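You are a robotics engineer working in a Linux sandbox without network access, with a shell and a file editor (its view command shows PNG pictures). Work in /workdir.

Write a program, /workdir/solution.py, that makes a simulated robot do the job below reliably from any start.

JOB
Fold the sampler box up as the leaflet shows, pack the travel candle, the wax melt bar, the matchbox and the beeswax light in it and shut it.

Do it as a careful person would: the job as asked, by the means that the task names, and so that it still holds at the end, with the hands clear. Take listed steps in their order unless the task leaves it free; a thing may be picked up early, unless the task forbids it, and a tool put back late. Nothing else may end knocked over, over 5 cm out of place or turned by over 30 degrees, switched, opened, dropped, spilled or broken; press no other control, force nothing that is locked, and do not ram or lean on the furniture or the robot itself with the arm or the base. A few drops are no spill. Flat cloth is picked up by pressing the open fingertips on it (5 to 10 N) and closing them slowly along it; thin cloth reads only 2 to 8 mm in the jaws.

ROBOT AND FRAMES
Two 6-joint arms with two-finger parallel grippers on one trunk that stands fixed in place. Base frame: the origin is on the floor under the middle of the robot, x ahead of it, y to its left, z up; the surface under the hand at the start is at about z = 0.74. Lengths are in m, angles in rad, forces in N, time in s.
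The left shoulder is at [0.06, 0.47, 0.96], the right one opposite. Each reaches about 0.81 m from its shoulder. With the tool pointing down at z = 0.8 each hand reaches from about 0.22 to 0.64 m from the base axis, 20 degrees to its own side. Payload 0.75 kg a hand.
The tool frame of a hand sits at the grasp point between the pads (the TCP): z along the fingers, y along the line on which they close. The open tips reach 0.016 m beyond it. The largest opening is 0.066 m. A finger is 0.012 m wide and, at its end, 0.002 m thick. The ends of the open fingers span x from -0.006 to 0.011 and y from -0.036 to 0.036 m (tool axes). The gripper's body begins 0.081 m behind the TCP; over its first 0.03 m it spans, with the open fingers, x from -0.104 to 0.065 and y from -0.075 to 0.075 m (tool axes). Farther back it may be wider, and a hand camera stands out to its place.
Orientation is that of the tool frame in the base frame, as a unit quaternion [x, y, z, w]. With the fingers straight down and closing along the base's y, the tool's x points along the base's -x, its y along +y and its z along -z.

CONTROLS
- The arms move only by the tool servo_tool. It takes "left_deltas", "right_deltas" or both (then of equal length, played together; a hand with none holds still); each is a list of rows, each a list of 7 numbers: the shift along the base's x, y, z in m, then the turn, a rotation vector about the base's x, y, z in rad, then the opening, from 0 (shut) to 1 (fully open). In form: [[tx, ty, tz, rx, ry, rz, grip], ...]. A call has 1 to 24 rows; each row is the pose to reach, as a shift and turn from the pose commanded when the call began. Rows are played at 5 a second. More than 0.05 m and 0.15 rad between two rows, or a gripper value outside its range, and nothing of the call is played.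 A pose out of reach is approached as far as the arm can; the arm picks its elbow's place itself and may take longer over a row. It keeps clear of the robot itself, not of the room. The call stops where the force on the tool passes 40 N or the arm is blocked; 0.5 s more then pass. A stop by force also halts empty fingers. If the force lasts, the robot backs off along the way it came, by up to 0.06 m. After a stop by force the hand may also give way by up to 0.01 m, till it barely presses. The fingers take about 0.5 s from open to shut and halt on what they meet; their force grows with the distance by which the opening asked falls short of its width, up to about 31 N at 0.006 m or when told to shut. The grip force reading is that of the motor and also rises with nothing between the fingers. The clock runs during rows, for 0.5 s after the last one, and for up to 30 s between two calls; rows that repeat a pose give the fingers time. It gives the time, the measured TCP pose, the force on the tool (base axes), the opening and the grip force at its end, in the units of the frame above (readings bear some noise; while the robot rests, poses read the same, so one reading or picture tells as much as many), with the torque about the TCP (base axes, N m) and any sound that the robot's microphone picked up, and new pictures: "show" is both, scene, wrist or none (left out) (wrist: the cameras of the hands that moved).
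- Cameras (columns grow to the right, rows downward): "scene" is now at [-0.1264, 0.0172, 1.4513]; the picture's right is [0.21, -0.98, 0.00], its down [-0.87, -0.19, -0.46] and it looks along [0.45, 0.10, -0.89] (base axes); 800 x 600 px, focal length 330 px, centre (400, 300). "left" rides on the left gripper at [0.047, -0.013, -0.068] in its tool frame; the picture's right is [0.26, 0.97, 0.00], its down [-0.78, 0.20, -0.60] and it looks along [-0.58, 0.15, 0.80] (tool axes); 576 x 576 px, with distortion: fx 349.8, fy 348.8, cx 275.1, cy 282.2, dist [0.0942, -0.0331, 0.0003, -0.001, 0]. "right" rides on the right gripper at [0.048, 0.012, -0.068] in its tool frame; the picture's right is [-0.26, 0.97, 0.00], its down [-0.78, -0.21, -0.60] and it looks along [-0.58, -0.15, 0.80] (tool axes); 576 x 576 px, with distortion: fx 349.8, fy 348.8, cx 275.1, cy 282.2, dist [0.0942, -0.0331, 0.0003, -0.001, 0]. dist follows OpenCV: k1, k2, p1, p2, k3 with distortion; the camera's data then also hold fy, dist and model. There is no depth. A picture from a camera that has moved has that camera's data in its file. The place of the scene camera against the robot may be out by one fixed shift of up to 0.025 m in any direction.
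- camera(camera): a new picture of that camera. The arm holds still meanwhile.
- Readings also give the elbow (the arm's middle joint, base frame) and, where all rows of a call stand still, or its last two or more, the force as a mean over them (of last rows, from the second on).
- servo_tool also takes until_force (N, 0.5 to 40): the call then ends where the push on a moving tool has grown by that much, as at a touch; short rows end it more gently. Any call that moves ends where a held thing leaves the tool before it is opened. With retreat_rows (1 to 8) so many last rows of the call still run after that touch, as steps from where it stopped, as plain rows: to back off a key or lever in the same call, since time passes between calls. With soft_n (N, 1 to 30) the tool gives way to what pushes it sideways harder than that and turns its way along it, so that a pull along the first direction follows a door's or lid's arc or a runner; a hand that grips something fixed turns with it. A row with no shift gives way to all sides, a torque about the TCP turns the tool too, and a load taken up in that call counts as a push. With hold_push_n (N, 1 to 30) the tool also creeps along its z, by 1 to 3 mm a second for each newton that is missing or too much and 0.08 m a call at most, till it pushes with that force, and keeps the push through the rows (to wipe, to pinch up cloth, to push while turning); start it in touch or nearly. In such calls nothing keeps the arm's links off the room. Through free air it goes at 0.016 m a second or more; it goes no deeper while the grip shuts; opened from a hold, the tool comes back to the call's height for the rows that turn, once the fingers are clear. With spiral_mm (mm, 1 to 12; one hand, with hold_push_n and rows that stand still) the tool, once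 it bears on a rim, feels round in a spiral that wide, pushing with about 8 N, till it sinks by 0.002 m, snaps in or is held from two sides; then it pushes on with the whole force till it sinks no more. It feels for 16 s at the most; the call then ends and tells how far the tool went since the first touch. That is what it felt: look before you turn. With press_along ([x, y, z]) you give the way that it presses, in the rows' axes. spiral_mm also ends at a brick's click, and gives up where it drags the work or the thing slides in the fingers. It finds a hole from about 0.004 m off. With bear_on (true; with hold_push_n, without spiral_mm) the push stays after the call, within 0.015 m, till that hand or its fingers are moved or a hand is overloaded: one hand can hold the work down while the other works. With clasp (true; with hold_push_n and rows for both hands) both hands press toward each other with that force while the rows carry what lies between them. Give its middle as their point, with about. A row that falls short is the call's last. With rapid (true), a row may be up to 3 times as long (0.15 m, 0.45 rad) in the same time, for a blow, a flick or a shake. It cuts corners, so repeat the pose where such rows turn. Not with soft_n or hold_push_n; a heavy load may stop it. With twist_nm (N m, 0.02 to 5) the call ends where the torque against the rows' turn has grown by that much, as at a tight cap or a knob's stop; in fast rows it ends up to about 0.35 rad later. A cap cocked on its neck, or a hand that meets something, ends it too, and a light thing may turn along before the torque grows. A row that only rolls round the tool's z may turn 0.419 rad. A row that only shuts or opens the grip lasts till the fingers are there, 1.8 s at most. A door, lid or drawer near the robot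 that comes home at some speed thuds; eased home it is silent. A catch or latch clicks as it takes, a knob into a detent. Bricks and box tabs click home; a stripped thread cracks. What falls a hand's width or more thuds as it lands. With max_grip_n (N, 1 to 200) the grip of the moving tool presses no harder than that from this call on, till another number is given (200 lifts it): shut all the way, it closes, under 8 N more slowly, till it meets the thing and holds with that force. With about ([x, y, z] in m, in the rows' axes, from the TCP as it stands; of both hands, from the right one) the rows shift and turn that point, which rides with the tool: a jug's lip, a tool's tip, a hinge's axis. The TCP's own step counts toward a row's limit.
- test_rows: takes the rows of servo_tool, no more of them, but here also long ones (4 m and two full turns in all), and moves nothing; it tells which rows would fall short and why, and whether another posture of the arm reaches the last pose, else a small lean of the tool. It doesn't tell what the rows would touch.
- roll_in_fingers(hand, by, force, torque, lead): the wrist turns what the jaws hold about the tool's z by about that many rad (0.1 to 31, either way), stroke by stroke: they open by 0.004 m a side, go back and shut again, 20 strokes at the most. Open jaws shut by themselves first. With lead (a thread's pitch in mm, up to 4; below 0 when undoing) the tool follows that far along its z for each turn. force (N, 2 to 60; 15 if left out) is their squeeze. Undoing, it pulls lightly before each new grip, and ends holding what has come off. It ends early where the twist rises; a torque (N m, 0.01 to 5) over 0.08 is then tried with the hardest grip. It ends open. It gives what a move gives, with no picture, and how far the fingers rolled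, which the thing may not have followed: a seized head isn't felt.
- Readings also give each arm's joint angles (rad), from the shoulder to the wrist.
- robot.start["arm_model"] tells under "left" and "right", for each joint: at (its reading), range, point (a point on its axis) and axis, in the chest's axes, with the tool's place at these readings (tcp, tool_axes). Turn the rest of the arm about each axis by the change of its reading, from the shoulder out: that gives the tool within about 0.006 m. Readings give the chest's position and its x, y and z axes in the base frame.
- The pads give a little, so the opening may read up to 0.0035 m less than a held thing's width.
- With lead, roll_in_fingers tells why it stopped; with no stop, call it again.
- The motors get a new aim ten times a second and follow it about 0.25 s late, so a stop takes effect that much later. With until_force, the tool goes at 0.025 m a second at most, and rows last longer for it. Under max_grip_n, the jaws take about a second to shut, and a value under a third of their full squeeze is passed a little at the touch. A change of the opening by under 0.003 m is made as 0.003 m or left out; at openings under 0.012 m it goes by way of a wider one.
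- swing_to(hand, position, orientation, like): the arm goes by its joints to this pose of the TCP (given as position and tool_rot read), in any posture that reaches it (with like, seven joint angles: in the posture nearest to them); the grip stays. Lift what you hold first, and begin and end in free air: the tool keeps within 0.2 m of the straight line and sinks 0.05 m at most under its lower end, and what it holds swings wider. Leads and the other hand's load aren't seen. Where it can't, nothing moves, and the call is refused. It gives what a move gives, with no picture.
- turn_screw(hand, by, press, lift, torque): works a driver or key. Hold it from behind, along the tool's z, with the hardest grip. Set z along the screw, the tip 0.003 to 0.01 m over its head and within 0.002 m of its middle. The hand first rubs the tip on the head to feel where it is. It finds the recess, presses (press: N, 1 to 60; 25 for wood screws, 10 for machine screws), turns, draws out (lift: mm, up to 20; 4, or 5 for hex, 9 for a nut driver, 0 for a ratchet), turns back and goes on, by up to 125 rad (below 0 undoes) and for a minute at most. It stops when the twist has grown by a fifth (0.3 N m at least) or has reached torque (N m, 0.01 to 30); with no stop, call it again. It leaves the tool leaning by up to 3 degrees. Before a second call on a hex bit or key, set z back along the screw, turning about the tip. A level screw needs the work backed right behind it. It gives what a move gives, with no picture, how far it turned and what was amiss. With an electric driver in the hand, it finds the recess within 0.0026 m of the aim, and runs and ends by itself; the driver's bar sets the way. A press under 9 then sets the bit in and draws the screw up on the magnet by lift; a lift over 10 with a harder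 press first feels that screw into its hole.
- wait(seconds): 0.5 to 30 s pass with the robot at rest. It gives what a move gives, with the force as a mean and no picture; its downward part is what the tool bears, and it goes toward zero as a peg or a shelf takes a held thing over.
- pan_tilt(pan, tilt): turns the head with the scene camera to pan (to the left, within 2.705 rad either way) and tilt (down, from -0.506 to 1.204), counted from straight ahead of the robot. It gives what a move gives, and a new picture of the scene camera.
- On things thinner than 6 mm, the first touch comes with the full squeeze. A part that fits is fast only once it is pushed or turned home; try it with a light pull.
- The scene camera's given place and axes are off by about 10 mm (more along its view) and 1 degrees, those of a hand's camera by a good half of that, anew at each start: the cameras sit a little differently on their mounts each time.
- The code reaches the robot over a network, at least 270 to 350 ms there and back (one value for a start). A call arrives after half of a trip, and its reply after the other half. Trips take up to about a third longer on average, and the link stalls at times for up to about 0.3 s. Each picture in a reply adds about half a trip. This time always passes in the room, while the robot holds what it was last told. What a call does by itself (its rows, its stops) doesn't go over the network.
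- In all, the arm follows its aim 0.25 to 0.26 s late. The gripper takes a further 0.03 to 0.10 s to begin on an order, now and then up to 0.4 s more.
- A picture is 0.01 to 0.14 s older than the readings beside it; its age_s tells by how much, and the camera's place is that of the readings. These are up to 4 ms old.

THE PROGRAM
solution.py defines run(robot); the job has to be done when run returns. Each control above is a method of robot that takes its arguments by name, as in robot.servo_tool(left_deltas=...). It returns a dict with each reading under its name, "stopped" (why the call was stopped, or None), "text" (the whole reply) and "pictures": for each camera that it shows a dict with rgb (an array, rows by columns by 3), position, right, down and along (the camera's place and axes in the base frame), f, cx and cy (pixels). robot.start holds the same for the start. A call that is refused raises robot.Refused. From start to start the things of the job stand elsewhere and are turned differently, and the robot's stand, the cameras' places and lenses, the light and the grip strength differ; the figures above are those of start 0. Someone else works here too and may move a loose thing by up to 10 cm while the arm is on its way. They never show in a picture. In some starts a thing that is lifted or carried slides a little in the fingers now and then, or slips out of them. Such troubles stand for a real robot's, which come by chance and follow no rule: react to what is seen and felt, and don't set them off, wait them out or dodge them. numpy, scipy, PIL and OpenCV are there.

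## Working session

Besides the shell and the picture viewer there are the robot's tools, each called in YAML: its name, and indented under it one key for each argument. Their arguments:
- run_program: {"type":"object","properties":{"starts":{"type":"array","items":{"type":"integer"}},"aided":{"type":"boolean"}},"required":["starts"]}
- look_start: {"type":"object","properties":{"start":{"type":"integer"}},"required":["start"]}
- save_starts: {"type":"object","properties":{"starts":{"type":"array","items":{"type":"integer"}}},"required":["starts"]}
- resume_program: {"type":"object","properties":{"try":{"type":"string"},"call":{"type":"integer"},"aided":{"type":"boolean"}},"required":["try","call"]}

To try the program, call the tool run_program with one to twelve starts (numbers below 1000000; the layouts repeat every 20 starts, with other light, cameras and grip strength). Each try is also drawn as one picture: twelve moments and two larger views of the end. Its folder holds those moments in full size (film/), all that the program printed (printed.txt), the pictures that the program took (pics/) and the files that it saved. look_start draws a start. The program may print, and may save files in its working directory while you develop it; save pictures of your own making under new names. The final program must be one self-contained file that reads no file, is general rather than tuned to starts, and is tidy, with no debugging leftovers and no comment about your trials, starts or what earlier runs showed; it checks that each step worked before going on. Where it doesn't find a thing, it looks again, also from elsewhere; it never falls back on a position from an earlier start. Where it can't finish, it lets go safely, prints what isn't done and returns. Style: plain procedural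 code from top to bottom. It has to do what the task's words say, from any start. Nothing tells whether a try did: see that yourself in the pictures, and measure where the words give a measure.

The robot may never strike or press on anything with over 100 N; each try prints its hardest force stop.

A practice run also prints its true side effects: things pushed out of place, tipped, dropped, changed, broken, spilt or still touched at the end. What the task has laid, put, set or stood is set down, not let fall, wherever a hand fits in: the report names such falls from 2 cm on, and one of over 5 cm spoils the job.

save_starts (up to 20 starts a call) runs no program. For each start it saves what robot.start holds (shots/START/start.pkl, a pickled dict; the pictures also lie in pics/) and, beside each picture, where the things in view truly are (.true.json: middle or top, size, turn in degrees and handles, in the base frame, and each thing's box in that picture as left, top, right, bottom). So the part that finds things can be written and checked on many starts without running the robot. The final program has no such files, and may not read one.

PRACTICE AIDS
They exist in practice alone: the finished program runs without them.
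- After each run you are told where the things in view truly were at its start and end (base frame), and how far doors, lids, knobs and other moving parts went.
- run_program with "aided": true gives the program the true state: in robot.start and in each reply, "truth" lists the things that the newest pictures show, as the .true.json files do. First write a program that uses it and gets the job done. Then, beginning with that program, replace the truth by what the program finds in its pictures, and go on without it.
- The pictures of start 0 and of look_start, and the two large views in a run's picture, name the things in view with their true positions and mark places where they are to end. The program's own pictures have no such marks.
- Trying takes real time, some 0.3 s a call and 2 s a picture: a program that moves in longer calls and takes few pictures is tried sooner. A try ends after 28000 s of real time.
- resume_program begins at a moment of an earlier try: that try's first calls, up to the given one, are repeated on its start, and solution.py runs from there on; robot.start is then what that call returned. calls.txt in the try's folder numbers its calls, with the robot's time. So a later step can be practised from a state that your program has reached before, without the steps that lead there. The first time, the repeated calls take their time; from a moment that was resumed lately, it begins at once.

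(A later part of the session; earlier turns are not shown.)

```bash
cd /workdir/dev; cat > t78.py <<'EOF'
import numpy as np
rng=np.random.default_rng(0); N=400; r=np.radians
def through(keys,steps): return np.vstack([np.linspace(a,b,steps,endpoint=False) for a,b in zip(keys,keys[1:])]+[keys[-1:]])
pol=lambda a:np.stack([np.cos(r(a)),np.sin(r(a))],-1)
H0=np.array([81.5,1.4]); ratio=np.repeat([0.45,0.6,0.8,1.0,1.6],N//5); kb=rng.uniform(3.5,6.5,N)/np.sqrt(ratio); kl=kb*ratio
mu=rng.uniform(0.2,0.8,N); off=rng.normal(0,2.5,(N,2)); K=0.4
def tip(a,d):
    b=min(a,89); end=H0+49.1*pol(b)+152.9*pol(a)-1.4*pol(a+90); return end-d*pol(max(a,55))
def M(th,mx,k): m=np.maximum(mx,th); return k*(th-np.maximum(0.64*m-5.5,0))
def sim(keys,force,mark):
    b=np.full(N,30.);l=np.full(N,20.);bm=np.full(N,42.);lm=np.full(N,28.); P=None; out={}; worst=np.full(N,99.); Fm=np.zeros(N)
    st=through(keys,40); anch=None
    for i,(a,d) in enumerate(st):
        C=tip(a,d)+off+force(d)*pol(a+90)/K
        if P is None: P=C-25*pol(a+90)
        for it in range(60 if i else 1500):
            H=H0+49.1*pol(b); u=pol(b+l); n=pol(b+l+90)
            Q=np.stack([P+[0,8.1],P+[5.7,0]]); dep=((Q-H)*n).sum(-1)+1.4; j=dep.argmax(0); q=Q[j,np.arange(N)]; dep=dep.max(0); s=((q-H)*u).sum(-1)
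            fn=np.maximum(dep,0)*3; sp=((P-H)*u).sum(-1)
            if anch is None: anch=sp
            ft=np.clip(3*(sp-anch),-mu*fn,mu*fn); anch=sp-ft/3
            F=fn[:,None]*n+ft[:,None]*u; cr=lambda a,b:a[:,0]*b[:,1]-a[:,1]*b[:,0]
            G=H+95*u; Tl=cr(q-H,F)-0.17*(G-H)[:,0]-M(l,lm,kl); Tb=cr(q-H0,F)-0.17*(G-H0)[:,0]-M(b,bm,kb)-np.maximum(b-89.5,0)*150
            L1=np.linalg.norm(q-H0,axis=1)
            b=b+0.3*Tb/(3*L1**2/57.3+kb+150*(b>89)); l=l+0.3*Tl/(3*s**2/57.3+kl+10); P=P+0.3*(K*(C-P)-F)/3.4
        bm=np.maximum(bm,b); lm=np.maximum(lm,l)
        W=np.array([(5.4,0),(7.6,7.9),(11.3,13.9),(22.1,24.7),(36.3,33.7),(51.6,41.2),(130,41.2)]); pts=H[:,None]+W[:,0,None]*u[:,None]+W[:,1,None]*n[:,None]
        z=np.array([np.interp(-78.2,-p[:,0],p[:,1],left=99,right=99) if p[0,0]>78.2 else 99 for p in pts]); worst=np.minimum(worst,z-49.1)
        if a in mark: out[a]=(b.copy(),(b+l).copy(),np.linalg.norm(P-tip(a,d),axis=1),np.linalg.norm(F,axis=1))
    for k in np.unique(ratio):
        m=ratio==k; q=lambda v:'%.0f/%.0f/%.0f'%tuple(np.percentile(v[m],[3,50,97]))
        print(k,'ear gap',q(worst),*[f'| {a}: back {q(v[0])} total {q(v[1])} miss {q(v[2])} F {q(v[3])}' for a,v in out.items()])
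print('v12'); sim([(56,94),(90,94),(128,94),(156,94)],lambda d:1.3,(128,156))
print('A'); sim([(56,94),(76,143),(100,143),(116,134),(135,120),(156,94)],lambda d:np.interp(d,(94,143),(1.3,2.8)),(116,156))
print('B'); sim([(56,94),(76,143),(100,143),(116,137),(135,128),(152,110)],lambda d:np.interp(d,(94,143),(1.5,3.2)),(116,152))
EOF
time python t78.py
```

```text
v12
0.45 ear gap -30/-25/-21 | 128.0: back 42/47/52 total 133/136/139 miss 1/3/6 F 1/2/2 | 156.0: back 41/48/55 total 152/155/157 miss 0/3/7 F 1/2/3
0.6 ear gap -19/-14/-11 | 128.0: back 55/61/66 total 131/134/138 miss 0/3/8 F 1/2/2 | 156.0: back 57/65/71 total 151/156/159 miss 1/3/8 F 1/2/3
0.8 ear gap -9/-7/-4 | 128.0: back 68/72/76 total 128/131/134 miss 1/3/7 F 1/2/2 | 156.0: back 71/76/80 total 150/154/158 miss 1/4/7 F 2/2/3
1.0 ear gap -5/-2/2 | 128.0: back 74/78/82 total 125/127/130 miss 1/4/7 F 1/2/2 | 156.0: back 77/82/87 total 148/151/156 miss 1/5/8 F 2/3/3
1.6 ear gap 4/5/6 | 128.0: back 85/89/90 total 120/123/125 miss 1/3/7 F 1/2/2 | 156.0: back 90/90/90 total 144/147/152 miss 1/5/9 F 2/3/4
A
0.45 ear gap -30/-25/-21 | 116.0: back 40/45/47 total 134/139/143 miss 1/2/5 F 2/3/3 | 156.0: back 41/47/54 total 152/155/157 miss 0/3/7 F 1/2/3
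0.6 ear gap -19/-15/-11 | 116.0: back 47/54/61 total 129/137/145 miss 0/3/7 F 2/3/4 | 156.0: back 62/65/69 total 151/156/159 miss 1/4/9 F 1/2/3
0.8 ear gap -11/-2/4 | 116.0: back 56/69/83 total 117/128/138 miss 1/4/7 F 2/3/4 | 156.0: back 79/86/90 total 146/152/157 miss 1/4/8 F 2/2/3
1.0 ear gap -2/5/6 | 116.0: back 70/83/88 total 109/116/131 miss 1/3/7 F 2/3/3 | 156.0: back 90/90/90 total 143/148/154 miss 1/6/11 F 2/3/4
1.6 ear gap 6/6/6 | 116.0: back 86/89/90 total 106/109/114 miss 1/4/8 F 2/2/3 | 156.0: back 90/91/91 total 141/146/151 miss 2/7/14 F 2/4/5
B
0.45 ear gap -30/-23/-19 | 116.0: back 39/43/47 total 135/140/145 miss 1/3/5 F 2/3/4 | 152.0: back 40/49/55 total 150/153/156 miss 1/3/7 F 1/2/3
0.6 ear gap -20/-15/-10 | 116.0: back 45/52/60 total 131/139/147 miss 1/4/8 F 2/3/4 | 152.0: back 63/66/70 total 147/154/158 miss 1/4/9 F 2/3/3
0.8 ear gap -12/-3/4 | 116.0: back 53/67/83 total 119/130/140 miss 1/4/8 F 2/3/4 | 152.0: back 79/86/90 total 137/147/154 miss 1/5/8 F 2/3/4
1.0 ear gap -3/4/6 | 116.0: back 69/82/88 total 109/117/133 miss 1/4/8 F 2/3/4 | 152.0: back 90/90/91 total 130/140/148 miss 2/6/15 F 2/4/6
1.6 ear gap 6/6/6 | 116.0: back 86/89/90 total 106/110/114 miss 1/3/7 F 2/2/3 | 152.0: back 90/91/92 total 125/135/144 miss 2/10/20 F 3/5/8
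real	0m8.402s
user	0m8.379s
sys	0m0.039s
```

```bash
cd /workdir/dev; cat > t78.py <<'EOF'
import numpy as np,sys
rng=np.random.default_rng(0); N=400; r=np.radians
def through(keys,steps): return np.vstack([np.linspace(a,b,steps,endpoint=False) for a,b in zip(keys,keys[1:])]+[keys[-1:]])
pol=lambda a:np.stack([np.cos(r(a)),np.sin(r(a))],-1)
H0=np.array([81.5,1.4]); ratio=np.repeat([0.35,0.5,0.75,1.0,1.7],N//5); kb=rng.uniform(3.5,6.5,N)/np.sqrt(ratio); kl=kb*ratio
mu=rng.uniform(0.2,0.8,N); off=rng.normal(0,2.5,(N,2)); K=0.4; I=np.arange(N); cr=lambda a,b:a[:,0]*b[:,1]-a[:,1]*b[:,0]
def tip(a,d):
    b=min(a,89); end=H0+49.1*pol(b)+152.9*pol(a)-1.4*pol(a+90); return end-d*pol(max(a,55))
def M(th,mx,k): m=np.maximum(mx,th); return k*(th-np.maximum(0.64*m-5.5,0))
def sim(keys,force,mark,lean=55):
    m=np.where(ratio>1.5,50,np.where(ratio>0.9,45,np.where(ratio>0.6,38,28.))); bm=m*1.;lm=(66-m)/0.78; b=0.64*bm-8;l=0.64*lm-7; P=None; out={}; worst=np.full(N,99.); catch=np.full(N,-99.); lmax=np.zeros(N)
    st=through(keys,40); anch=None; ax,up=pol(90-lean),pol(180-lean); U=np.array([0,9.9*up[1]]); Lo=np.array([-9.9*up[0],0]); T0=U-2*up
    for i,(a,d) in enumerate(st):
        C=tip(a,d)+off+force(d)*pol(a+90)/K
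        if P is None: P=C-75*pol(a+90)
        for it in range(60 if i else 2500):
            H=H0+49.1*pol(b); u=pol(b+l); n=pol(b+l+90)
            Q=np.stack([P+U,P+Lo]); dep=((Q-H)*n).sum(-1)+1.4; j=dep.argmax(0); q=Q[j,I]; dep=dep.max(0); s=((q-H)*u).sum(-1)
            onb=s<0; ub,nb=pol(b),pol(b+90); dep=np.where(onb,((q-H)*nb).sum(-1)+1.4,dep); uu=np.where(onb[:,None],ub,u); nn=np.where(onb[:,None],nb,n)
            fn=np.maximum(dep,0)*3; sp=((P-H)*uu).sum(-1)
            if anch is None: anch=sp
            ft=np.clip(3*(sp-anch),-mu*fn,mu*fn); anch=sp-ft/3
            F=fn[:,None]*nn+ft[:,None]*uu
            G=H+95*u; Tl=cr(q-H,F)*~onb-0.17*(G-H)[:,0]-M(l,lm,kl); Tb=cr(q-H0,F)-0.17*(G-H0)[:,0]-M(b,bm,kb)-np.maximum(b-89.5,0)*150
            Ft=F.copy(); S2=s*s
            for be,h in ((72,29),(108,44)):
                w=P+T0+be*ax+h*up; sw=((w-H)*u).sum(-1); f=np.maximum(((w-H)*n).sum(-1)+1.4,0)*0.3*(sw<153)*(sw>0); Fw=f[:,None]*n
                Tl+=cr(w-H,Fw); Tb+=cr(w-H0,Fw); Ft+=Fw
            L1=np.linalg.norm(q-H0,axis=1)
            b=b+0.3*Tb/(3*L1**2/57.3+kb+150*(b>89)+200); l=l+0.3*Tl/(3*S2/57.3+kl+100); P=P+0.3*(K*(C-P)-Ft)/3.4
        bm=np.maximum(bm,b); lm=np.maximum(lm,l)
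        E=H+153*u-(P+T0); be,h=E@ax,E@up; prev=be if i==0 else pb; pb=be
        catch=np.maximum(catch,np.where((be>=105)&(be<=112),44-h,-99)); catch=np.maximum(catch,np.minimum(be-np.interp(h,(72,112,130),(138,116,144)),130-h))
        W=np.array([(5.4,0),(7.6,7.9),(11.3,13.9),(22.1,24.7),(36.3,33.7),(51.6,41.2),(130,41.2)]); pts=H[:,None]+W[:,0,None]*u[:,None]+W[:,1,None]*n[:,None]
        z=np.array([np.interp(-78.2,-p[:,0],p[:,1],left=99,right=99) if p[0,0]>78.2 else 99 for p in pts]); worst=np.minimum(worst,z-49.1)
        if a in mark: out[a]=(b.copy(),(b+l).copy(),np.linalg.norm(P-tip(a,d),axis=1),np.linalg.norm(F,axis=1))
    for k in np.unique(ratio):
        m=ratio==k; q=lambda v:'%.0f/%.0f/%.0f'%tuple(np.percentile(v[m],[3,50,97]))
        print(k,'ear',q(worst),'catch',q(catch),*[f'| {a:.0f}: back {q(v[0])} tot {q(v[1])}'+(f' miss {q(v[2])} F {q(v[3])}' if a>110 else '') for a,v in out.items()])
if __name__=='__main__':
    fo=lambda d:np.interp(d,(94,147),(1.3,2.8))
    print('C'); sim([(56,94),(62,94),(53,146),(70,147),(100,147),(116,136),(135,120),(156,94)],fo,(53,100,116,156))
    print('D'); sim([(56,94),(58,94),(53,146),(70,147),(100,147),(116,140),(135,128),(156,100)],fo,(53,100,116,156),62)
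    print('E'); sim([(56,94),(58,94),(56,146),(70,150),(98,150),(116,140),(135,128),(156,100)],fo,(98,116,156),62)
EOF
time python t78.py
```

```text
C
0.35 ear -36/-29/-26 catch -86/-76/-64 | 53: back 16/19/23 tot 95/101/106 | 100: back 29/44/48 tot 134/140/146 | 116: back 29/44/48 tot 134/139/144 miss 1/3/6 F 2/2/4 | 156: back 30/42/45 tot 151/153/156 miss 0/3/7 F 1/2/2
0.5 ear -18/-17/-13 catch -83/-68/-49 | 53: back 19/26/33 tot 88/97/106 | 100: back 49/58/67 tot 125/134/146 | 116: back 57/63/69 tot 126/134/144 miss 1/4/8 F 2/3/4 | 156: back 57/62/67 tot 151/156/159 miss 1/3/9 F 1/2/3
0.75 ear -1/3/4 catch -49/-33/-22 | 53: back 37/43/47 tot 71/78/90 | 100: back 69/77/82 tot 111/117/125 | 116: back 75/81/84 tot 114/119/125 miss 1/4/7 F 2/3/4 | 156: back 83/90/90 tot 146/150/155 miss 1/4/10 F 2/2/3
1.0 ear 5/6/6 catch -32/-24/-18 | 53: back 45/49/53 tot 63/68/75 | 100: back 77/82/87 tot 102/107/114 | 116: back 82/85/90 tot 105/110/116 miss 1/4/8 F 2/3/3 | 156: back 90/90/90 tot 143/148/154 miss 1/6/12 F 2/3/4
1.7 ear 6/6/6 catch -24/-18/-11 | 53: back 49/53/56 tot 58/63/67 | 100: back 83/87/90 tot 96/101/105 | 116: back 88/90/90 tot 101/105/109 miss 1/4/9 F 2/3/4 | 156: back 90/91/91 tot 140/145/151 miss 2/8/14 F 3/4/5
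D
0.35 ear -36/-29/-26 catch -92/-84/-73 | 53: back 17/20/24 tot 94/101/105 | 100: back 30/44/48 tot 135/142/147 | 116: back 30/44/49 tot 136/142/146 miss 1/3/6 F 2/3/4 | 156: back 31/42/45 tot 152/154/157 miss 1/3/7 F 1/2/2
0.5 ear -18/-15/-11 catch -91/-76/-57 | 53: back 20/25/33 tot 87/96/106 | 100: back 49/58/67 tot 124/135/148 | 116: back 54/63/71 tot 125/136/148 miss 1/4/8 F 2/4/5 | 156: back 59/64/69 tot 151/156/160 miss 1/4/9 F 1/2/3
0.75 ear 1/4/5 catch -59/-39/-26 | 53: back 38/43/47 tot 71/77/90 | 100: back 69/77/82 tot 111/117/123 | 116: back 74/80/85 tot 112/118/124 miss 1/4/6 F 2/3/4 | 156: back 88/90/90 tot 145/149/154 miss 1/5/10 F 2/3/4
1.0 ear 5/6/6 catch -36/-27/-21 | 53: back 45/49/53 tot 63/68/75 | 100: back 77/82/87 tot 102/107/113 | 116: back 81/85/89 tot 105/109/115 miss 1/4/7 F 2/3/4 | 156: back 90/90/91 tot 141/147/153 miss 2/7/13 F 2/3/5
1.7 ear 6/6/6 catch -28/-23/-18 | 53: back 48/53/56 tot 59/64/67 | 100: back 83/87/90 tot 97/101/105 | 116: back 86/90/90 tot 100/104/108 miss 1/4/8 F 2/2/3 | 156: back 90/91/92 tot 136/144/151 miss 3/9/17 F 3/4/6
E
0.35 ear -38/-32/-29 catch -97/-91/-83 | 98: back 26/36/39 tot 137/143/148 | 116: back 26/37/41 tot 137/141/145 miss 1/3/5 F 2/2/4 | 156: back 29/36/40 tot 151/153/155 miss 1/3/7 F 1/2/2
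0.5 ear -23/-20/-17 catch -95/-86/-75 | 98: back 40/48/59 tot 132/141/151 | 116: back 47/55/62 tot 131/141/150 miss 1/3/7 F 2/3/4 | 156: back 53/57/60 tot 151/156/159 miss 1/3/9 F 1/2/3
0.75 ear -5/3/5 catch -75/-52/-35 | 98: back 60/74/82 tot 111/118/136 | 116: back 66/79/84 tot 112/118/134 miss 1/4/7 F 2/3/4 | 156: back 85/90/90 tot 145/150/155 miss 1/5/10 F 2/3/4
1.0 ear 5/6/6 catch -47/-34/-28 | 98: back 76/82/87 tot 100/106/115 | 116: back 81/85/90 tot 104/109/116 miss 1/4/8 F 2/3/4 | 156: back 90/90/91 tot 141/147/153 miss 2/7/13 F 2/3/5
1.7 ear 6/6/6 catch -34/-28/-22 | 98: back 83/87/90 tot 95/101/105 | 116: back 87/90/90 tot 99/104/108 miss 1/4/9 F 2/3/4 | 156: back 90/91/92 tot 136/144/151 miss 3/9/17 F 3/4/6
real	0m20.890s
user	0m20.611s
sys	0m0.039s
```

```bash
cd /workdir/dev; python - <<'EOF'
t=open('t78.py').read()
t=t.replace("for i,(a,d) in enumerate(st):\n        C=tip(a,d)+off+force(d)*pol(a+90)/K","for i,(y,z0,a,d) in enumerate(st):\n        C=np.array([y,z0])+off+d*pol(a+90)/K")
t=t.replace("np.linalg.norm(P-tip(a,d),axis=1)","np.linalg.norm(P-[y,z0],axis=1)").replace("through(keys,40)","through(keys,30)")
t=t[:t.index("if __name__")]
open('t79.py','w').write(t+'''
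if __name__=='__main__':
    for k in ((56,94),(62,94),(60,118),(100,147),(116,136),(135,120),(156,94),(156,100)): print(k,tip(*k).round())
    tail=[(79,47,100,2.6),(73,58,116,2.6),(60,69,135,2.2),(28,73,156,1.6)]
    for name,head,lean in (('F',[(139,90,56,1.3),(124,76,60,1.3),(136,26,30,0),(120,31,45,1.5),(100,42,70,2.4)],55),
        ('G',[(139,90,56,1.3),(132,84,60,1.3),(132,26,30,0),(118,31,45,1.5),(100,42,70,2.4)],60),
        ('H',[(139,90,56,1.3),(132,84,60,1.3),(126,30,30,0.5),(114,33,45,1.5),(98,41,70,2.4)],60),
        ('I',[(139,90,56,1.3),(134,80,60,1.0),(128,28,30,0.5),(114,33,45,1.5),(98,41,70,2.4)],55)):
        print(name); sim(head+tail,None,(30,100,116,156),lean)
''')
EOF
time python t79.py
```

```text
(56, 94) [143.  90.]
(62, 94) [133.  96.]
(60, 118) [125.  73.]
(100, 147) [83. 57.]
(116, 136) [76. 66.]
(135, 120) [60. 75.]
(156, 94) [29. 76.]
(156, 100) [35. 73.]
F
0.35 ear -23/-21/-18 catch -32/-22/-16 | 30: back 15/16/18 tot 58/65/71 | 100: back 59/67/74 tot 125/137/148 | 116: back 59/69/77 tot 134/143/152 miss 1/5/10 F 3/4/6 | 156: back 54/59/63 tot 156/159/162 miss 1/3/6 F 1/2/2
0.5 ear -14/-10/-6 catch -28/-18/-11 | 30: back 16/18/21 tot 56/61/69 | 100: back 64/72/81 tot 125/127/142 | 116: back 72/79/87 tot 125/130/142 miss 1/5/10 F 3/4/6 | 156: back 65/74/80 tot 154/159/162 miss 1/3/9 F 1/2/3
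0.75 ear 2/4/6 catch -12/-8/-2 | 30: back 25/27/29 tot 53/55/56 | 100: back 77/83/89 tot 109/118/125 | 116: back 83/87/90 tot 117/122/125 miss 1/4/8 F 2/3/4 | 156: back 88/90/90 tot 149/153/159 miss 1/4/10 F 2/3/4
1.0 ear 6/6/6 catch -9/-4/0 | 30: back 32/34/36 tot 51/52/54 | 100: back 81/86/90 tot 99/106/115 | 116: back 87/90/90 tot 107/112/120 miss 1/5/10 F 2/4/5 | 156: back 90/90/90 tot 146/151/158 miss 1/6/12 F 2/3/5
1.7 ear 6/6/6 catch -5/-2/2 | 30: back 38/39/41 tot 49/50/52 | 100: back 86/90/90 tot 95/101/103 | 116: back 90/90/91 tot 101/105/111 miss 3/7/12 F 3/4/6 | 156: back 90/91/92 tot 143/149/155 miss 2/8/15 F 3/4/6
G
0.35 ear -22/-20/-18 catch -36/-26/-20 | 30: back 16/18/20 tot 60/67/75 | 100: back 60/69/77 tot 121/134/148 | 116: back 65/72/79 tot 132/141/150 miss 1/5/11 F 3/5/6 | 156: back 56/60/64 tot 156/159/163 miss 1/3/6 F 1/2/2
0.5 ear -13/-9/-4 catch -33/-23/-13 | 30: back 18/21/23 tot 55/63/72 | 100: back 66/74/83 tot 120/124/139 | 116: back 74/81/88 tot 120/128/141 miss 1/5/10 F 3/5/6 | 156: back 67/75/81 tot 154/159/162 miss 1/3/9 F 1/2/3
0.75 ear 3/4/6 catch -15/-9/-2 | 30: back 26/28/30 tot 50/51/57 | 100: back 78/84/89 tot 108/116/120 | 116: back 83/88/90 tot 116/120/122 miss 1/4/8 F 3/4/4 | 156: back 88/90/90 tot 149/154/159 miss 1/4/9 F 2/3/3
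1.0 ear 6/6/6 catch -10/-5/-0 | 30: back 31/32/35 tot 48/50/51 | 100: back 81/86/90 tot 100/106/114 | 116: back 87/90/90 tot 107/112/119 miss 1/5/10 F 2/4/5 | 156: back 90/90/90 tot 147/152/158 miss 1/6/11 F 2/3/5
1.7 ear 6/6/6 catch -6/-3/1 | 30: back 36/37/39 tot 46/48/49 | 100: back 86/90/90 tot 96/101/103 | 116: back 90/90/91 tot 102/105/111 miss 3/7/12 F 3/4/6 | 156: back 90/91/92 tot 143/149/155 miss 2/8/15 F 3/4/6
H
0.35 ear -23/-22/-21 catch -55/-39/-28 | 30: back 16/20/23 tot 71/80/88 | 100: back 57/65/75 tot 126/142/155 | 116: back 58/64/73 tot 137/147/155 miss 1/4/10 F 2/4/6 | 156: back 54/56/60 tot 156/159/163 miss 1/3/6 F 1/2/2
0.5 ear -13/-10/-7 catch -49/-32/-21 | 30: back 20/24/27 tot 65/74/85 | 100: back 64/72/80 tot 120/130/150 | 116: back 72/79/85 tot 121/133/150 miss 1/5/10 F 3/5/6 | 156: back 66/73/79 tot 154/159/162 miss 1/3/9 F 1/2/3
0.75 ear 3/4/6 catch -23/-14/-4 | 30: back 30/33/36 tot 51/58/67 | 100: back 78/84/89 tot 108/116/120 | 116: back 83/88/90 tot 116/120/122 miss 1/4/8 F 3/4/4 | 156: back 88/90/90 tot 149/154/159 miss 1/4/9 F 2/3/3
1.0 ear 6/6/6 catch -14/-7/-2 | 30: back 34/37/41 tot 51/51/56 | 100: back 81/87/90 tot 99/106/113 | 116: back 87/90/90 tot 106/112/119 miss 1/5/11 F 2/4/5 | 156: back 90/90/90 tot 147/152/158 miss 1/6/11 F 2/3/5
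1.7 ear 6/6/6 catch -8/-4/1 | 30: back 38/40/43 tot 49/51/51 | 100: back 86/90/90 tot 96/100/103 | 116: back 90/90/91 tot 101/105/111 miss 3/7/12 F 3/4/6 | 156: back 90/91/92 tot 143/149/155 miss 2/8/15 F 3/4/6
I
0.35 ear -22/-21/-20 catch -40/-28/-20 | 30: back 17/20/23 tot 66/74/83 | 100: back 59/67/76 tot 125/137/152 | 116: back 62/68/77 tot 132/144/151 miss 1/4/11 F 3/4/6 | 156: back 54/58/62 tot 156/159/163 miss 1/3/6 F 1/2/2
0.5 ear -13/-10/-5 catch -36/-23/-12 | 30: back 20/24/27 tot 60/67/78 | 100: back 65/74/82 tot 124/125/143 | 116: back 73/80/87 tot 125/129/144 miss 1/5/10 F 3/4/6 | 156: back 66/74/80 tot 154/159/162 miss 1/3/9 F 1/2/3
0.75 ear 3/5/6 catch -13/-7/-0 | 30: back 29/32/34 tot 56/56/61 | 100: back 79/84/89 tot 107/114/124 | 116: back 84/88/90 tot 114/119/125 miss 1/4/9 F 2/3/4 | 156: back 88/90/90 tot 149/153/159 miss 1/4/10 F 2/3/4
1.0 ear 6/6/6 catch -9/-3/1 | 30: back 34/36/39 tot 54/55/56 | 100: back 81/87/90 tot 99/105/112 | 116: back 87/90/90 tot 106/111/118 miss 1/5/11 F 3/4/5 | 156: back 90/90/90 tot 146/151/158 miss 1/6/12 F 2/3/5
1.7 ear 6/6/6 catch -5/-1/2 | 30: back 39/40/42 tot 52/54/55 | 100: back 86/90/90 tot 95/100/103 | 116: back 90/90/91 tot 101/105/111 miss 3/7/13 F 3/4/6 | 156: back 90/91/92 tot 143/149/155 miss 2/8/15 F 3/4/6
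real	0m23.699s
user	0m23.467s
sys	0m0.053s
```

```bash
cd /workdir/dev; cat ../runs/129_start73/printed.txt | cut -c1-160; ls ../runs/129_start73/pics/*.png | xargs -n1 basename | tail -45 | tr '\n' ' '; cat mont.py; cat t70.py; timeout 100 python - <<'EOF'
import t76
from multiprocessing import Pool
with Pool(2) as P:
    for l in P.imap(t76.job,['129_start73','129_start74','129_start75','129_start77']): print(l)
EOF
```

```text
shut lid: a wing of the lid has caught on the box
shut lid: the move was stopped: stopped in row 2 (right hand): the force on the tool passed its limit at 40 N (the readings are from after the stop); the comman
shut lid: a wing of the lid has caught on the box
shut lid: the move was stopped: stopped in row 2 (right hand): the force on the tool passed its limit at 40 N (the readings are from after the stop); the comman
shut lid: a wing of the lid has caught on the box
shut lid: the move was stopped: stopped in row 2 (right hand): the force on the tool passed its limit at 40 N (the readings are from after the stop); the comman
shut lid: a wing of the lid has caught on the box
Not done: shutting the lid
624_right.png 640_right.png 643_left.png 663_scene.png 665_scene.png 667_left.png 675_left.png 678_right.png 681_left.png 694_scene.png 696_scene.png 698_left.png 699_left.png 709_left.png 712_right.png 715_left.png 733_scene.png 735_scene.png 737_left.png 738_left.png 746_left.png 749_right.png 752_left.png 765_scene.png 767_scene.png 769_left.png 770_left.png 778_left.png 781_right.png 784_left.png 800_scene.png 802_scene.png 804_left.png 813_left.png 816_right.png 819_left.png 833_scene.png 835_scene.png 837_left.png 838_left.png 849_left.png 852_right.png 855_left.png 874_scene.png 876_scene.png import sys,glob,cv2,numpy as np
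# usage: mont.py rundir(or 'last') cols scale names...
d=sys.argv[1]
if d=='last': d=sorted(glob.glob('/workdir/runs/*'))[-1]
elif not d.startswith('/'): d=glob.glob('/workdir/runs/'+d+'*')[0]
cols=int(sys.argv[2]); sc=float(sys.argv[3]); names=sys.argv[4:]
fs=[]
for n in names:
    if n.startswith('last'):
        fs+=sorted(glob.glob(d+'/pics/*.png'))[-int(n[4:]):]
    else: fs+=sorted(glob.glob(d+'/pics/'+n+'*.png')) or sorted(glob.glob(d+'/'+n+'*.png')) or sorted(glob.glob(d+'/'+n+'*.jpg'))
ims=[]
for f in fs:
    im=cv2.imread(f)
    if im.shape[:2]==(600,800): im=im[100:484,208:592]
    im=cv2.resize(im,(576,576),interpolation=cv2.INTER_CUBIC)
    im=(255*(im/255.)**0.75).astype(np.uint8)
    im=cv2.resize(im,None,fx=sc,fy=sc,interpolation=cv2.INTER_AREA if sc<1 else cv2.INTER_CUBIC)
    cv2.putText(im,f.split('/')[-1][:-4],(4,16),0,0.55,(0,255,255),2); ims.append(im)
while len(ims)%cols: ims.append(ims[0]*0)
cv2.imwrite('/workdir/pics/m.png',np.vstack([np.hstack(ims[r:r+cols]) for r in range(0,len(ims),cols)]))
import json,sys,cv2,numpy as np
from main import *
import main as M
def load(run,name):
    d=json.load(open(f'/workdir/runs/{run}/pics/{name}.json')); d['rgb']=cv2.imread(f'/workdir/runs/{run}/pics/{name}.png')[:,:,::-1].copy()
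    v=make_view(d); cam=name.split('_')[1]
    lv=np.log(cv2.GaussianBlur(d['rgb'].astype(np.float32),(0,0),1.5)+8)
    m=((v['grey']<62)&(lv[...,0]-lv[...,2]<0.2)).astype(np.uint8)
    v['arm']=cv2.dilate(cv2.morphologyEx(m,cv2.MORPH_OPEN,np.ones((5,5))),np.ones((9,9))).astype(np.float32)*(cam!='scene')
    add_tones(v,cam); return v
def draw(view,x,angles):
    im=(255*(view['rgb'][:,:,::-1]/255.)**0.7).astype(np.uint8).copy()
    e=visible_edges(corrected(view,x),angles)
    for u,c in zip(e['pixel'],e['crease']): cv2.circle(im,tuple(u.round().astype(int)),1,(255,128,0) if c else (0,200,0),-1)
    return im
if __name__=='__main__':
  S.update(table={},near=1,locked=True,load=None); ims=[]
  A=dict(LOCKED); A.update({('wing',1):94,('wing',-1):89,'flap':62,('back ear',1):86,('back ear',-1):86})
  for name,box,starts in (('634_right',(0.39,0.0,np.pi),[(19,12),(23,2)]),('655_left',(0.37,0.085,np.radians(-161)),[(37,7),(50,15),(60,25),(40,45),(40,70),(80,20)])):
    v=load('128_start63',name); S['box']=np.array(box); res=[]
    for b,l in starts:
        a=dict(A,back=b,lid=l); S['angles']=a
        x=fit_box(v,a,{},np.zeros(6),LOOSE,(40,30,30,22,22,15,10,6,4,3,2))[0]
        r=fit_box(v,a,{k:8. for k in('back','lid','flap',('wing',1),('wing',-1),('back ear',1),('back ear',-1))},x,LOOSE,(20,15,10,8,5,3,2)); res.append(r)
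        print(name,(b,l),round(share_found(r[2]),2),round(r[3]),{k:round(float(r[1][k])) for k in('back','lid','flap',('wing',1),('wing',-1),('back ear',1),('back ear',-1))},np.round(r[0][:6],3))
    r=max(res,key=merit); ims.append(draw(v,r[0],r[1]))
  cv2.imwrite('/workdir/pics/m.png',np.hstack(ims))
129_start73 640 0.76 back=18 lid=13 w=92 w=92
129_start74 597 0.73 back=13 lid=12 w=95 w=93 | 2 617 0.53 back=77 lid=60 flap=66
129_start75 625 0.86 back=22 lid=5 w=90 w=87 | 2 645 0.89 back=92 lid=64 flap=62
129_start77 650 0.83 back=19 lid=11 w=95 w=92 | 3 669 0.93 back=91 lid=61 flap=65
```

```bash
cd /workdir/dev; python mont.py 129_start73 3 0.85 640_ 643_ 667_ 675_ 678_ 712_; python mont.py 129_start73 3 0.85 640_ 643_ 667_ 675_ 678_ 712_; cp ../pics/m.png ../pics/m1.png; python mont.py 129_start74 3 0.85 597_ 600_ 617_ 619_ 62 ; ls ../runs/129_start74/pics/*.png | xargs -n1 basename | tail -32 | tr '\n' ' '
```

```text
655_right.png 659_scene.png 661_scene.png 663_right.png 671_scene.png 673_scene.png 675_right.png 677_right.png 678_right.png 684_right.png 685_right.png 691_right.png 700_scene.png 702_scene.png 704_right.png 705_right.png 711_right.png 717_right.png 725_scene.png 727_scene.png 729_right.png 730_right.png 736_right.png 742_right.png 750_scene.png 752_scene.png 754_right.png 755_right.png 761_right.png 767_right.png 775_scene.png 777_scene.png 
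```

View /workdir/pics/m1.png

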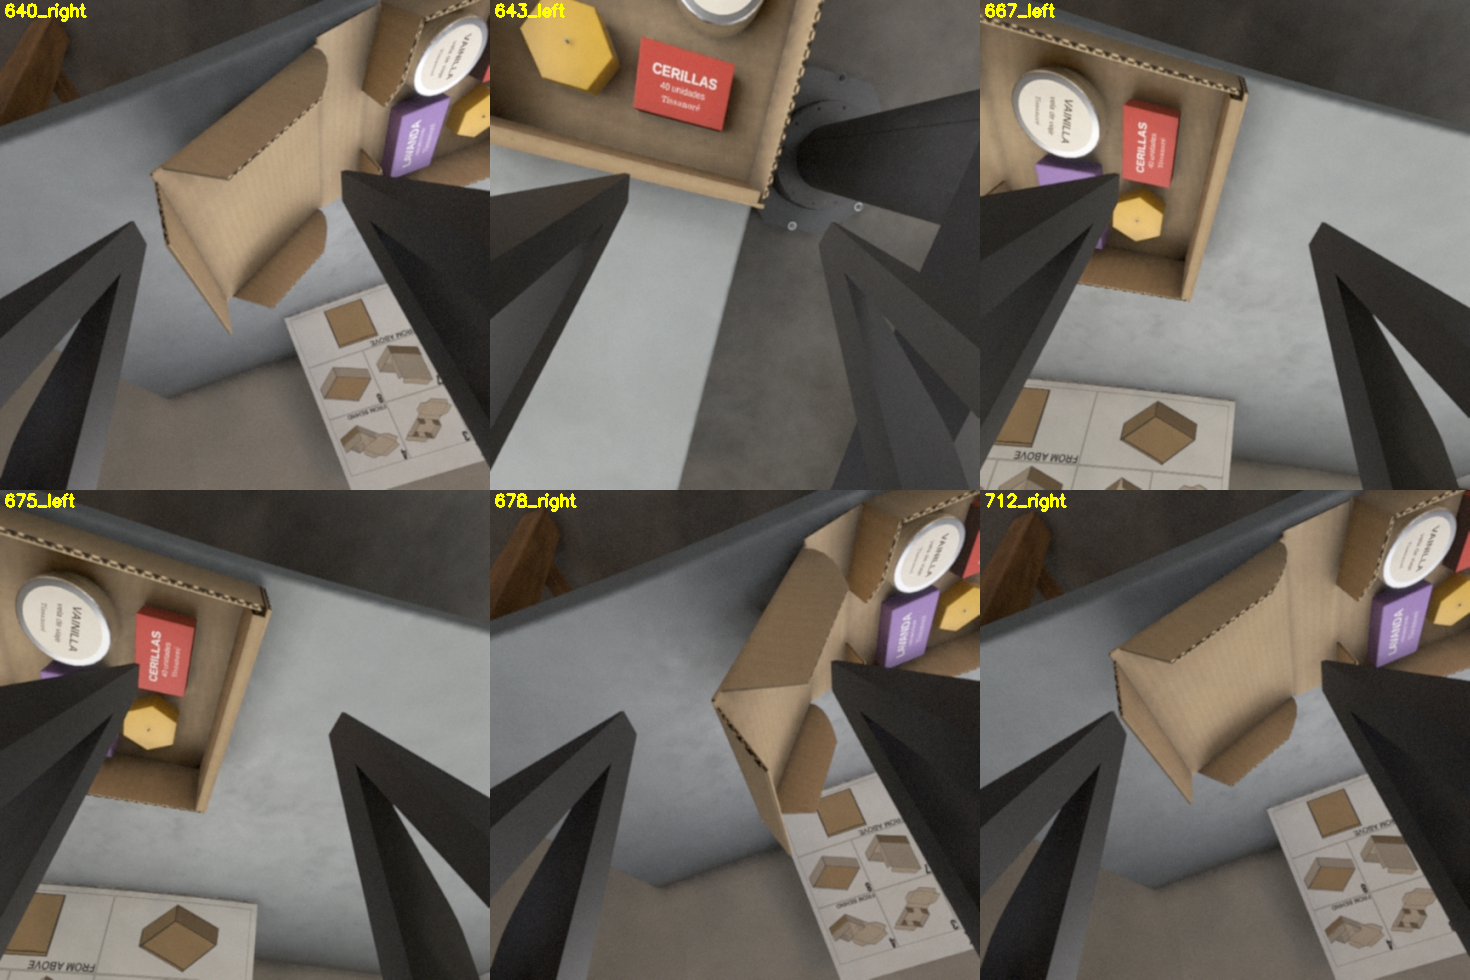

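```bash
cd /workdir/dev; python - <<'EOF'
t=open('t79.py').read()
a=t.index("            Q=np.stack([P+U,P+Lo])"); b=t.index("            for be,h in ((72,29)")
t=t[:a]+'''            ub,nb=pol(b),pol(b+90); G=H+95*u; Tl=-0.17*(G-H)[:,0]-M(l,lm,kl); Tb=-0.17*(G-H0)[:,0]-M(b,bm,kb)-np.maximum(b-89.5,0)*150; F=np.zeros((N,2))
            if anch is None: anch=np.zeros((3,N)); last=np.zeros((3,N))
            for c,w in enumerate((0,0.5,1)):
                q=P+U*(1-w)+Lo*w; dl=((q-H)*n).sum(-1)+1.4; db=((q-H)*nb).sum(-1)+1.4; onb=db<dl; dep=np.minimum(dl,db)
                uu=np.where(onb[:,None],ub,u); nn=np.where(onb[:,None],nb,n); s=((q-H)*uu).sum(-1)
                fn=np.maximum(dep,0)*2; anch[c]=np.clip(anch[c]+2*(s-last[c]),-mu*fn,mu*fn); last[c]=s
                f=fn[:,None]*nn+anch[c][:,None]*uu; F+=f; Tl+=cr(q-H,f)*~onb; Tb+=cr(q-H0,f)
            Ft=F.copy(); S2=s*s+100
'''+t[b:]
t=t.replace("/3.4","/5").replace("0.3*Tb/(3*","0.3*Tb/(5*").replace("range(60 if","range(90 if")
t=t[:t.index("if __name__")]
open('t80.py','w').write(t+'''
def job(a):
    import io,contextlib
    o=io.StringIO()
    with contextlib.redirect_stdout(o): print(a[0]); sim(a[1],None,(100,116,156),a[2])
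    return o.getvalue()
if __name__=='__main__':
    from multiprocessing import Pool
    tail=[(79,44,100,3),(74,57,116,2.6),(60,69,135,2.2),(28,73,156,1.6)]
    J=(('F',[(139,90,56,1.3),(124,76,60,1.3),(134,27,30,0),(118,31,45,1.5),(100,41,70,2.4)]+tail,55),
        ('F low',[(139,90,56,1.3),(124,76,60,1.3),(132,26,30,0),(117,29,45,1.5),(100,38,70,2.4),(79,40,100,3)]+tail[1:],55),
        ('J',[(139,90,56,1.3),(126,76,60,1.3),(124,34,45,0.5),(112,35,50,1.5),(100,40,70,2.4),(79,42,100,3)]+tail[1:],55),
        ('K',[(139,90,56,1.3),(132,80,60,1.0),(122,34,45,0.5),(112,35,50,1.5),(100,40,70,2.4),(79,42,100,3)]+tail[1:],62))
    with Pool(2) as P: print(*P.map(job,J),sep='')
''')
EOF
time OMP_NUM_THREADS=1 python t80.py
```

```text
F
0.35 ear -24/-22/-21 catch -34/-25/-17 | 100: back 56/65/73 tot 136/145/156 | 116: back 56/64/74 tot 138/145/154 miss 1/4/10 F 2/4/6 | 156: back 52/57/60 tot 155/159/162 miss 1/3/6 F 1/2/2
0.5 ear -14/-11/-6 catch -29/-20/-12 | 100: back 64/72/80 tot 127/135/149 | 116: back 71/78/85 tot 128/133/143 miss 1/5/9 F 3/4/5 | 156: back 65/72/79 tot 154/158/162 miss 1/3/9 F 1/2/3
0.75 ear 2/4/6 catch -13/-8/-1 | 100: back 78/84/89 tot 107/118/127 | 116: back 83/87/90 tot 114/120/126 miss 1/4/8 F 2/4/5 | 156: back 87/90/90 tot 149/153/158 miss 1/4/10 F 2/3/3
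1.0 ear 6/6/6 catch -10/-4/1 | 100: back 81/87/90 tot 99/106/114 | 116: back 86/90/90 tot 105/111/118 miss 1/5/10 F 2/4/5 | 156: back 90/90/90 tot 146/151/157 miss 1/6/11 F 2/3/5
1.7 ear 6/6/6 catch -5/-1/3 | 100: back 86/90/90 tot 95/100/103 | 116: back 90/90/91 tot 100/103/109 miss 3/7/12 F 3/4/6 | 156: back 90/91/91 tot 143/148/154 miss 2/8/14 F 3/4/6
F low
0.35 ear -23/-22/-21 catch -34/-24/-17 | 100: back 55/65/74 tot 135/147/161 | 116: back 57/64/76 tot 138/145/153 miss 1/4/10 F 3/4/6 | 156: back 53/57/61 tot 155/159/162 miss 1/3/6 F 1/2/2
0.5 ear -13/-11/-7 catch -29/-20/-11 | 100: back 63/72/81 tot 126/136/152 | 116: back 71/79/86 tot 127/132/144 miss 1/5/9 F 3/4/5 | 156: back 65/73/78 tot 154/158/162 miss 1/3/9 F 1/2/3
0.75 ear 2/4/6 catch -12/-6/2 | 100: back 78/84/90 tot 103/116/127 | 116: back 83/87/90 tot 114/120/126 miss 1/4/9 F 2/4/5 | 156: back 87/90/90 tot 149/153/158 miss 1/4/10 F 2/3/3
1.0 ear 6/6/6 catch -8/-1/4 | 100: back 81/87/90 tot 95/104/112 | 116: back 87/90/90 tot 104/110/118 miss 1/5/12 F 2/4/5 | 156: back 90/90/90 tot 146/151/157 miss 1/6/11 F 2/3/5
1.7 ear 6/6/6 catch -3/1/6 | 100: back 85/90/90 tot 93/98/101 | 116: back 90/90/91 tot 99/103/108 miss 3/7/14 F 3/4/6 | 156: back 90/91/91 tot 143/148/154 miss 2/8/14 F 3/4/6
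J
0.35 ear -38/-29/-26 catch -59/-43/-32 | 100: back 37/49/57 tot 146/156/164 | 116: back 36/45/54 tot 144/149/155 miss 1/3/6 F 2/3/4 | 156: back 38/44/49 tot 154/157/160 miss 1/3/6 F 1/2/2
0.5 ear -21/-14/-12 catch -53/-35/-25 | 100: back 56/66/76 tot 130/145/165 | 116: back 64/71/80 tot 129/140/156 miss 1/5/9 F 3/4/5 | 156: back 61/67/72 tot 154/159/162 miss 1/3/9 F 1/2/3
0.75 ear 1/4/6 catch -26/-16/-5 | 100: back 76/84/90 tot 106/117/130 | 116: back 82/87/90 tot 114/120/127 miss 1/4/8 F 3/4/5 | 156: back 87/90/90 tot 149/153/158 miss 1/4/10 F 2/3/3
1.0 ear 5/6/6 catch -14/-7/-1 | 100: back 81/87/90 tot 97/105/114 | 116: back 86/90/90 tot 104/110/117 miss 1/5/11 F 2/4/5 | 156: back 90/90/90 tot 146/151/157 miss 1/6/11 F 2/3/5
1.7 ear 6/6/6 catch -8/-3/1 | 100: back 86/90/90 tot 94/99/103 | 116: back 90/90/91 tot 100/103/108 miss 3/7/13 F 3/4/6 | 156: back 90/91/91 tot 143/148/154 miss 2/8/14 F 3/4/6
K
0.35 ear -38/-29/-26 catch -74/-56/-38 | 100: back 38/49/61 tot 145/157/165 | 116: back 37/44/56 tot 144/150/155 miss 1/3/6 F 2/3/5 | 156: back 39/44/51 tot 155/157/160 miss 1/3/6 F 1/2/2
0.5 ear -21/-14/-11 catch -69/-42/-28 | 100: back 56/67/79 tot 125/145/167 | 116: back 65/72/82 tot 124/140/157 miss 1/5/9 F 3/4/6 | 156: back 62/68/74 tot 154/159/162 miss 1/3/9 F 1/2/3
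0.75 ear 2/5/6 catch -28/-19/-9 | 100: back 78/84/90 tot 106/115/124 | 116: back 83/88/90 tot 113/117/123 miss 1/5/9 F 3/4/5 | 156: back 87/90/90 tot 149/154/159 miss 1/4/9 F 2/3/3
1.0 ear 6/6/6 catch -22/-13/-6 | 100: back 81/87/90 tot 98/105/113 | 116: back 87/90/90 tot 104/110/115 miss 2/5/11 F 3/4/5 | 156: back 90/90/90 tot 147/152/158 miss 1/6/11 F 2/3/4
1.7 ear 6/6/6 catch -14/-8/-3 | 100: back 86/90/90 tot 94/100/103 | 116: back 90/90/91 tot 100/104/109 miss 3/7/13 F 3/4/6 | 156: back 90/91/91 tot 143/149/155 miss 2/8/14 F 3/4/6

real	0m22.390s
user	0m43.900s
sys	0m0.049s
```

```bash
cd /workdir/dev; python - <<'EOF'
t=open('t80.py').read()
t=t.replace("[0.35,0.5,0.75,1.0,1.7]","[0.55,0.65,0.8,1.0,1.7]")
t=t[:t.index("    tail=")]+'''    tail=[(80,49,100,3),(75,60,116,2.6),(60,71,135,2.2),(28,74,156,1.6)]
    J=(('C',[(143,90,56,1.3),(133,96,62,1.3),(121,42,53,2.8),(102,53,70,2.8),(83,57,100,2.8),(76,66,116,2.5),(60,75,135,2),(29,76,156,1.3)],55),
        ('M',[(143,90,56,1.3),(132,82,60,1.0),(128,34,45,0.5),(113,38,50,1.5),(98,46,70,2.4)]+tail,60),
        ('N',[(143,90,56,1.3),(134,80,60,1.0),(131,30,45,0.0),(115,35,50,1.5),(98,45,70,2.4)]+tail,58),
        ('O',[(143,90,56,1.3),(132,82,60,1.0),(126,36,45,0.5),(112,39,50,1.5),(98,46,70,2.4)]+tail,55))
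    with Pool(2) as P: print(*P.map(job,J),sep='')
'''
open('t81.py','w').write(t)
EOF
time OMP_NUM_THREADS=1 python t81.py
```

```text
C
0.55 ear -14/-12/-10 catch -75/-57/-38 | 100: back 49/58/73 tot 124/132/140 | 116: back 57/66/76 tot 126/132/139 miss 0/2/6 F 2/3/4 | 156: back 66/68/73 tot 152/155/159 miss 1/3/8 F 1/2/3
0.65 ear -7/-2/2 catch -58/-39/-28 | 100: back 62/71/77 tot 114/123/134 | 116: back 70/77/82 tot 118/124/133 miss 1/3/7 F 2/3/4 | 156: back 75/83/89 tot 148/153/157 miss 1/4/10 F 2/2/3
0.8 ear 2/4/5 catch -41/-29/-20 | 100: back 70/77/82 tot 109/114/122 | 116: back 77/82/86 tot 113/117/123 miss 1/4/7 F 2/3/4 | 156: back 87/90/90 tot 145/149/154 miss 1/5/10 F 2/2/3
1.0 ear 5/6/6 catch -32/-24/-18 | 100: back 76/81/86 tot 100/107/113 | 116: back 82/85/90 tot 105/110/116 miss 1/4/8 F 2/3/3 | 156: back 90/90/90 tot 143/147/153 miss 1/6/11 F 2/3/4
1.7 ear 6/6/6 catch -23/-17/-10 | 100: back 82/86/90 tot 96/100/104 | 116: back 88/90/90 tot 101/105/109 miss 1/4/9 F 2/3/4 | 156: back 90/91/91 tot 140/145/151 miss 2/8/14 F 2/4/5
M
0.55 ear -11/-9/-4 catch -44/-31/-22 | 100: back 62/71/82 tot 122/132/145 | 116: back 69/77/84 tot 123/130/141 miss 1/3/7 F 3/4/5 | 156: back 71/75/81 tot 154/157/161 miss 1/3/8 F 1/2/3
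0.65 ear -5/2/4 catch -31/-22/-14 | 100: back 73/79/86 tot 112/120/128 | 116: back 78/84/90 tot 115/121/127 miss 1/4/8 F 3/4/5 | 156: back 79/87/90 tot 150/155/159 miss 1/4/10 F 2/2/3
0.8 ear 3/5/6 catch -26/-17/-9 | 100: back 78/83/88 tot 109/114/122 | 116: back 82/86/90 tot 113/116/122 miss 1/4/8 F 2/3/4 | 156: back 89/90/90 tot 148/152/157 miss 1/4/10 F 2/3/3
1.0 ear 6/6/6 catch -19/-11/-6 | 100: back 80/86/90 tot 101/107/114 | 116: back 85/88/90 tot 105/110/116 miss 1/4/9 F 2/3/4 | 156: back 90/90/90 tot 146/151/157 miss 1/6/11 F 2/3/4
1.7 ear 6/6/6 catch -12/-8/-4 | 100: back 85/90/90 tot 97/102/105 | 116: back 89/90/91 tot 101/105/109 miss 2/5/10 F 3/3/5 | 156: back 90/91/91 tot 143/148/154 miss 2/8/14 F 3/4/6
N
0.55 ear -11/-7/-2 catch -33/-22/-13 | 100: back 66/75/84 tot 120/128/139 | 116: back 72/80/84 tot 122/127/135 miss 1/4/8 F 3/4/5 | 156: back 71/77/84 tot 154/157/161 miss 1/3/8 F 1/2/3
0.65 ear -5/3/5 catch -21/-12/-6 | 100: back 75/81/88 tot 110/118/125 | 116: back 79/85/90 tot 114/119/126 miss 1/4/9 F 2/4/5 | 156: back 79/87/90 tot 150/154/159 miss 1/4/10 F 2/2/3
0.8 ear 4/5/6 catch -15/-10/-4 | 100: back 79/84/89 tot 108/113/120 | 116: back 83/87/90 tot 112/116/121 miss 1/4/8 F 2/3/4 | 156: back 89/90/90 tot 147/152/157 miss 1/4/10 F 2/3/3
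1.0 ear 6/6/6 catch -11/-6/-2 | 100: back 81/86/90 tot 100/106/112 | 116: back 85/89/90 tot 105/110/116 miss 1/5/10 F 2/3/5 | 156: back 90/90/90 tot 146/150/157 miss 1/6/11 F 2/3/4
1.7 ear 6/6/6 catch -7/-4/-1 | 100: back 86/90/90 tot 96/101/104 | 116: back 89/90/90 tot 101/104/109 miss 2/5/11 F 3/3/5 | 156: back 90/91/91 tot 143/148/154 miss 2/8/14 F 3/4/6
O
0.55 ear -11/-10/-6 catch -44/-31/-22 | 100: back 60/69/81 tot 123/135/147 | 116: back 67/75/83 tot 125/132/142 miss 1/3/7 F 3/4/5 | 156: back 71/74/79 tot 154/157/161 miss 1/3/8 F 1/2/3
0.65 ear -5/1/4 catch -30/-22/-12 | 100: back 71/79/86 tot 113/122/131 | 116: back 77/83/89 tot 116/122/129 miss 1/4/8 F 2/4/5 | 156: back 78/87/90 tot 150/154/159 miss 1/4/10 F 2/2/3
0.8 ear 3/5/6 catch -25/-15/-7 | 100: back 77/83/88 tot 109/115/124 | 116: back 82/86/90 tot 113/117/123 miss 1/4/8 F 2/3/4 | 156: back 89/90/90 tot 147/152/157 miss 1/4/10 F 2/3/4
1.0 ear 6/6/6 catch -15/-9/-5 | 100: back 80/86/90 tot 101/107/115 | 116: back 84/88/90 tot 105/110/117 miss 1/4/9 F 2/3/4 | 156: back 90/90/90 tot 145/150/156 miss 1/6/11 F 2/3/4
1.7 ear 6/6/6 catch -10/-6/-3 | 100: back 85/90/90 tot 96/102/105 | 116: back 89/90/90 tot 101/104/109 miss 2/5/10 F 3/3/5 | 156: back 90/91/91 tot 143/148/154 miss 2/8/14 F 3/4/6

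real	0m22.801s
user	0m43.132s
sys	0m0.078s
```

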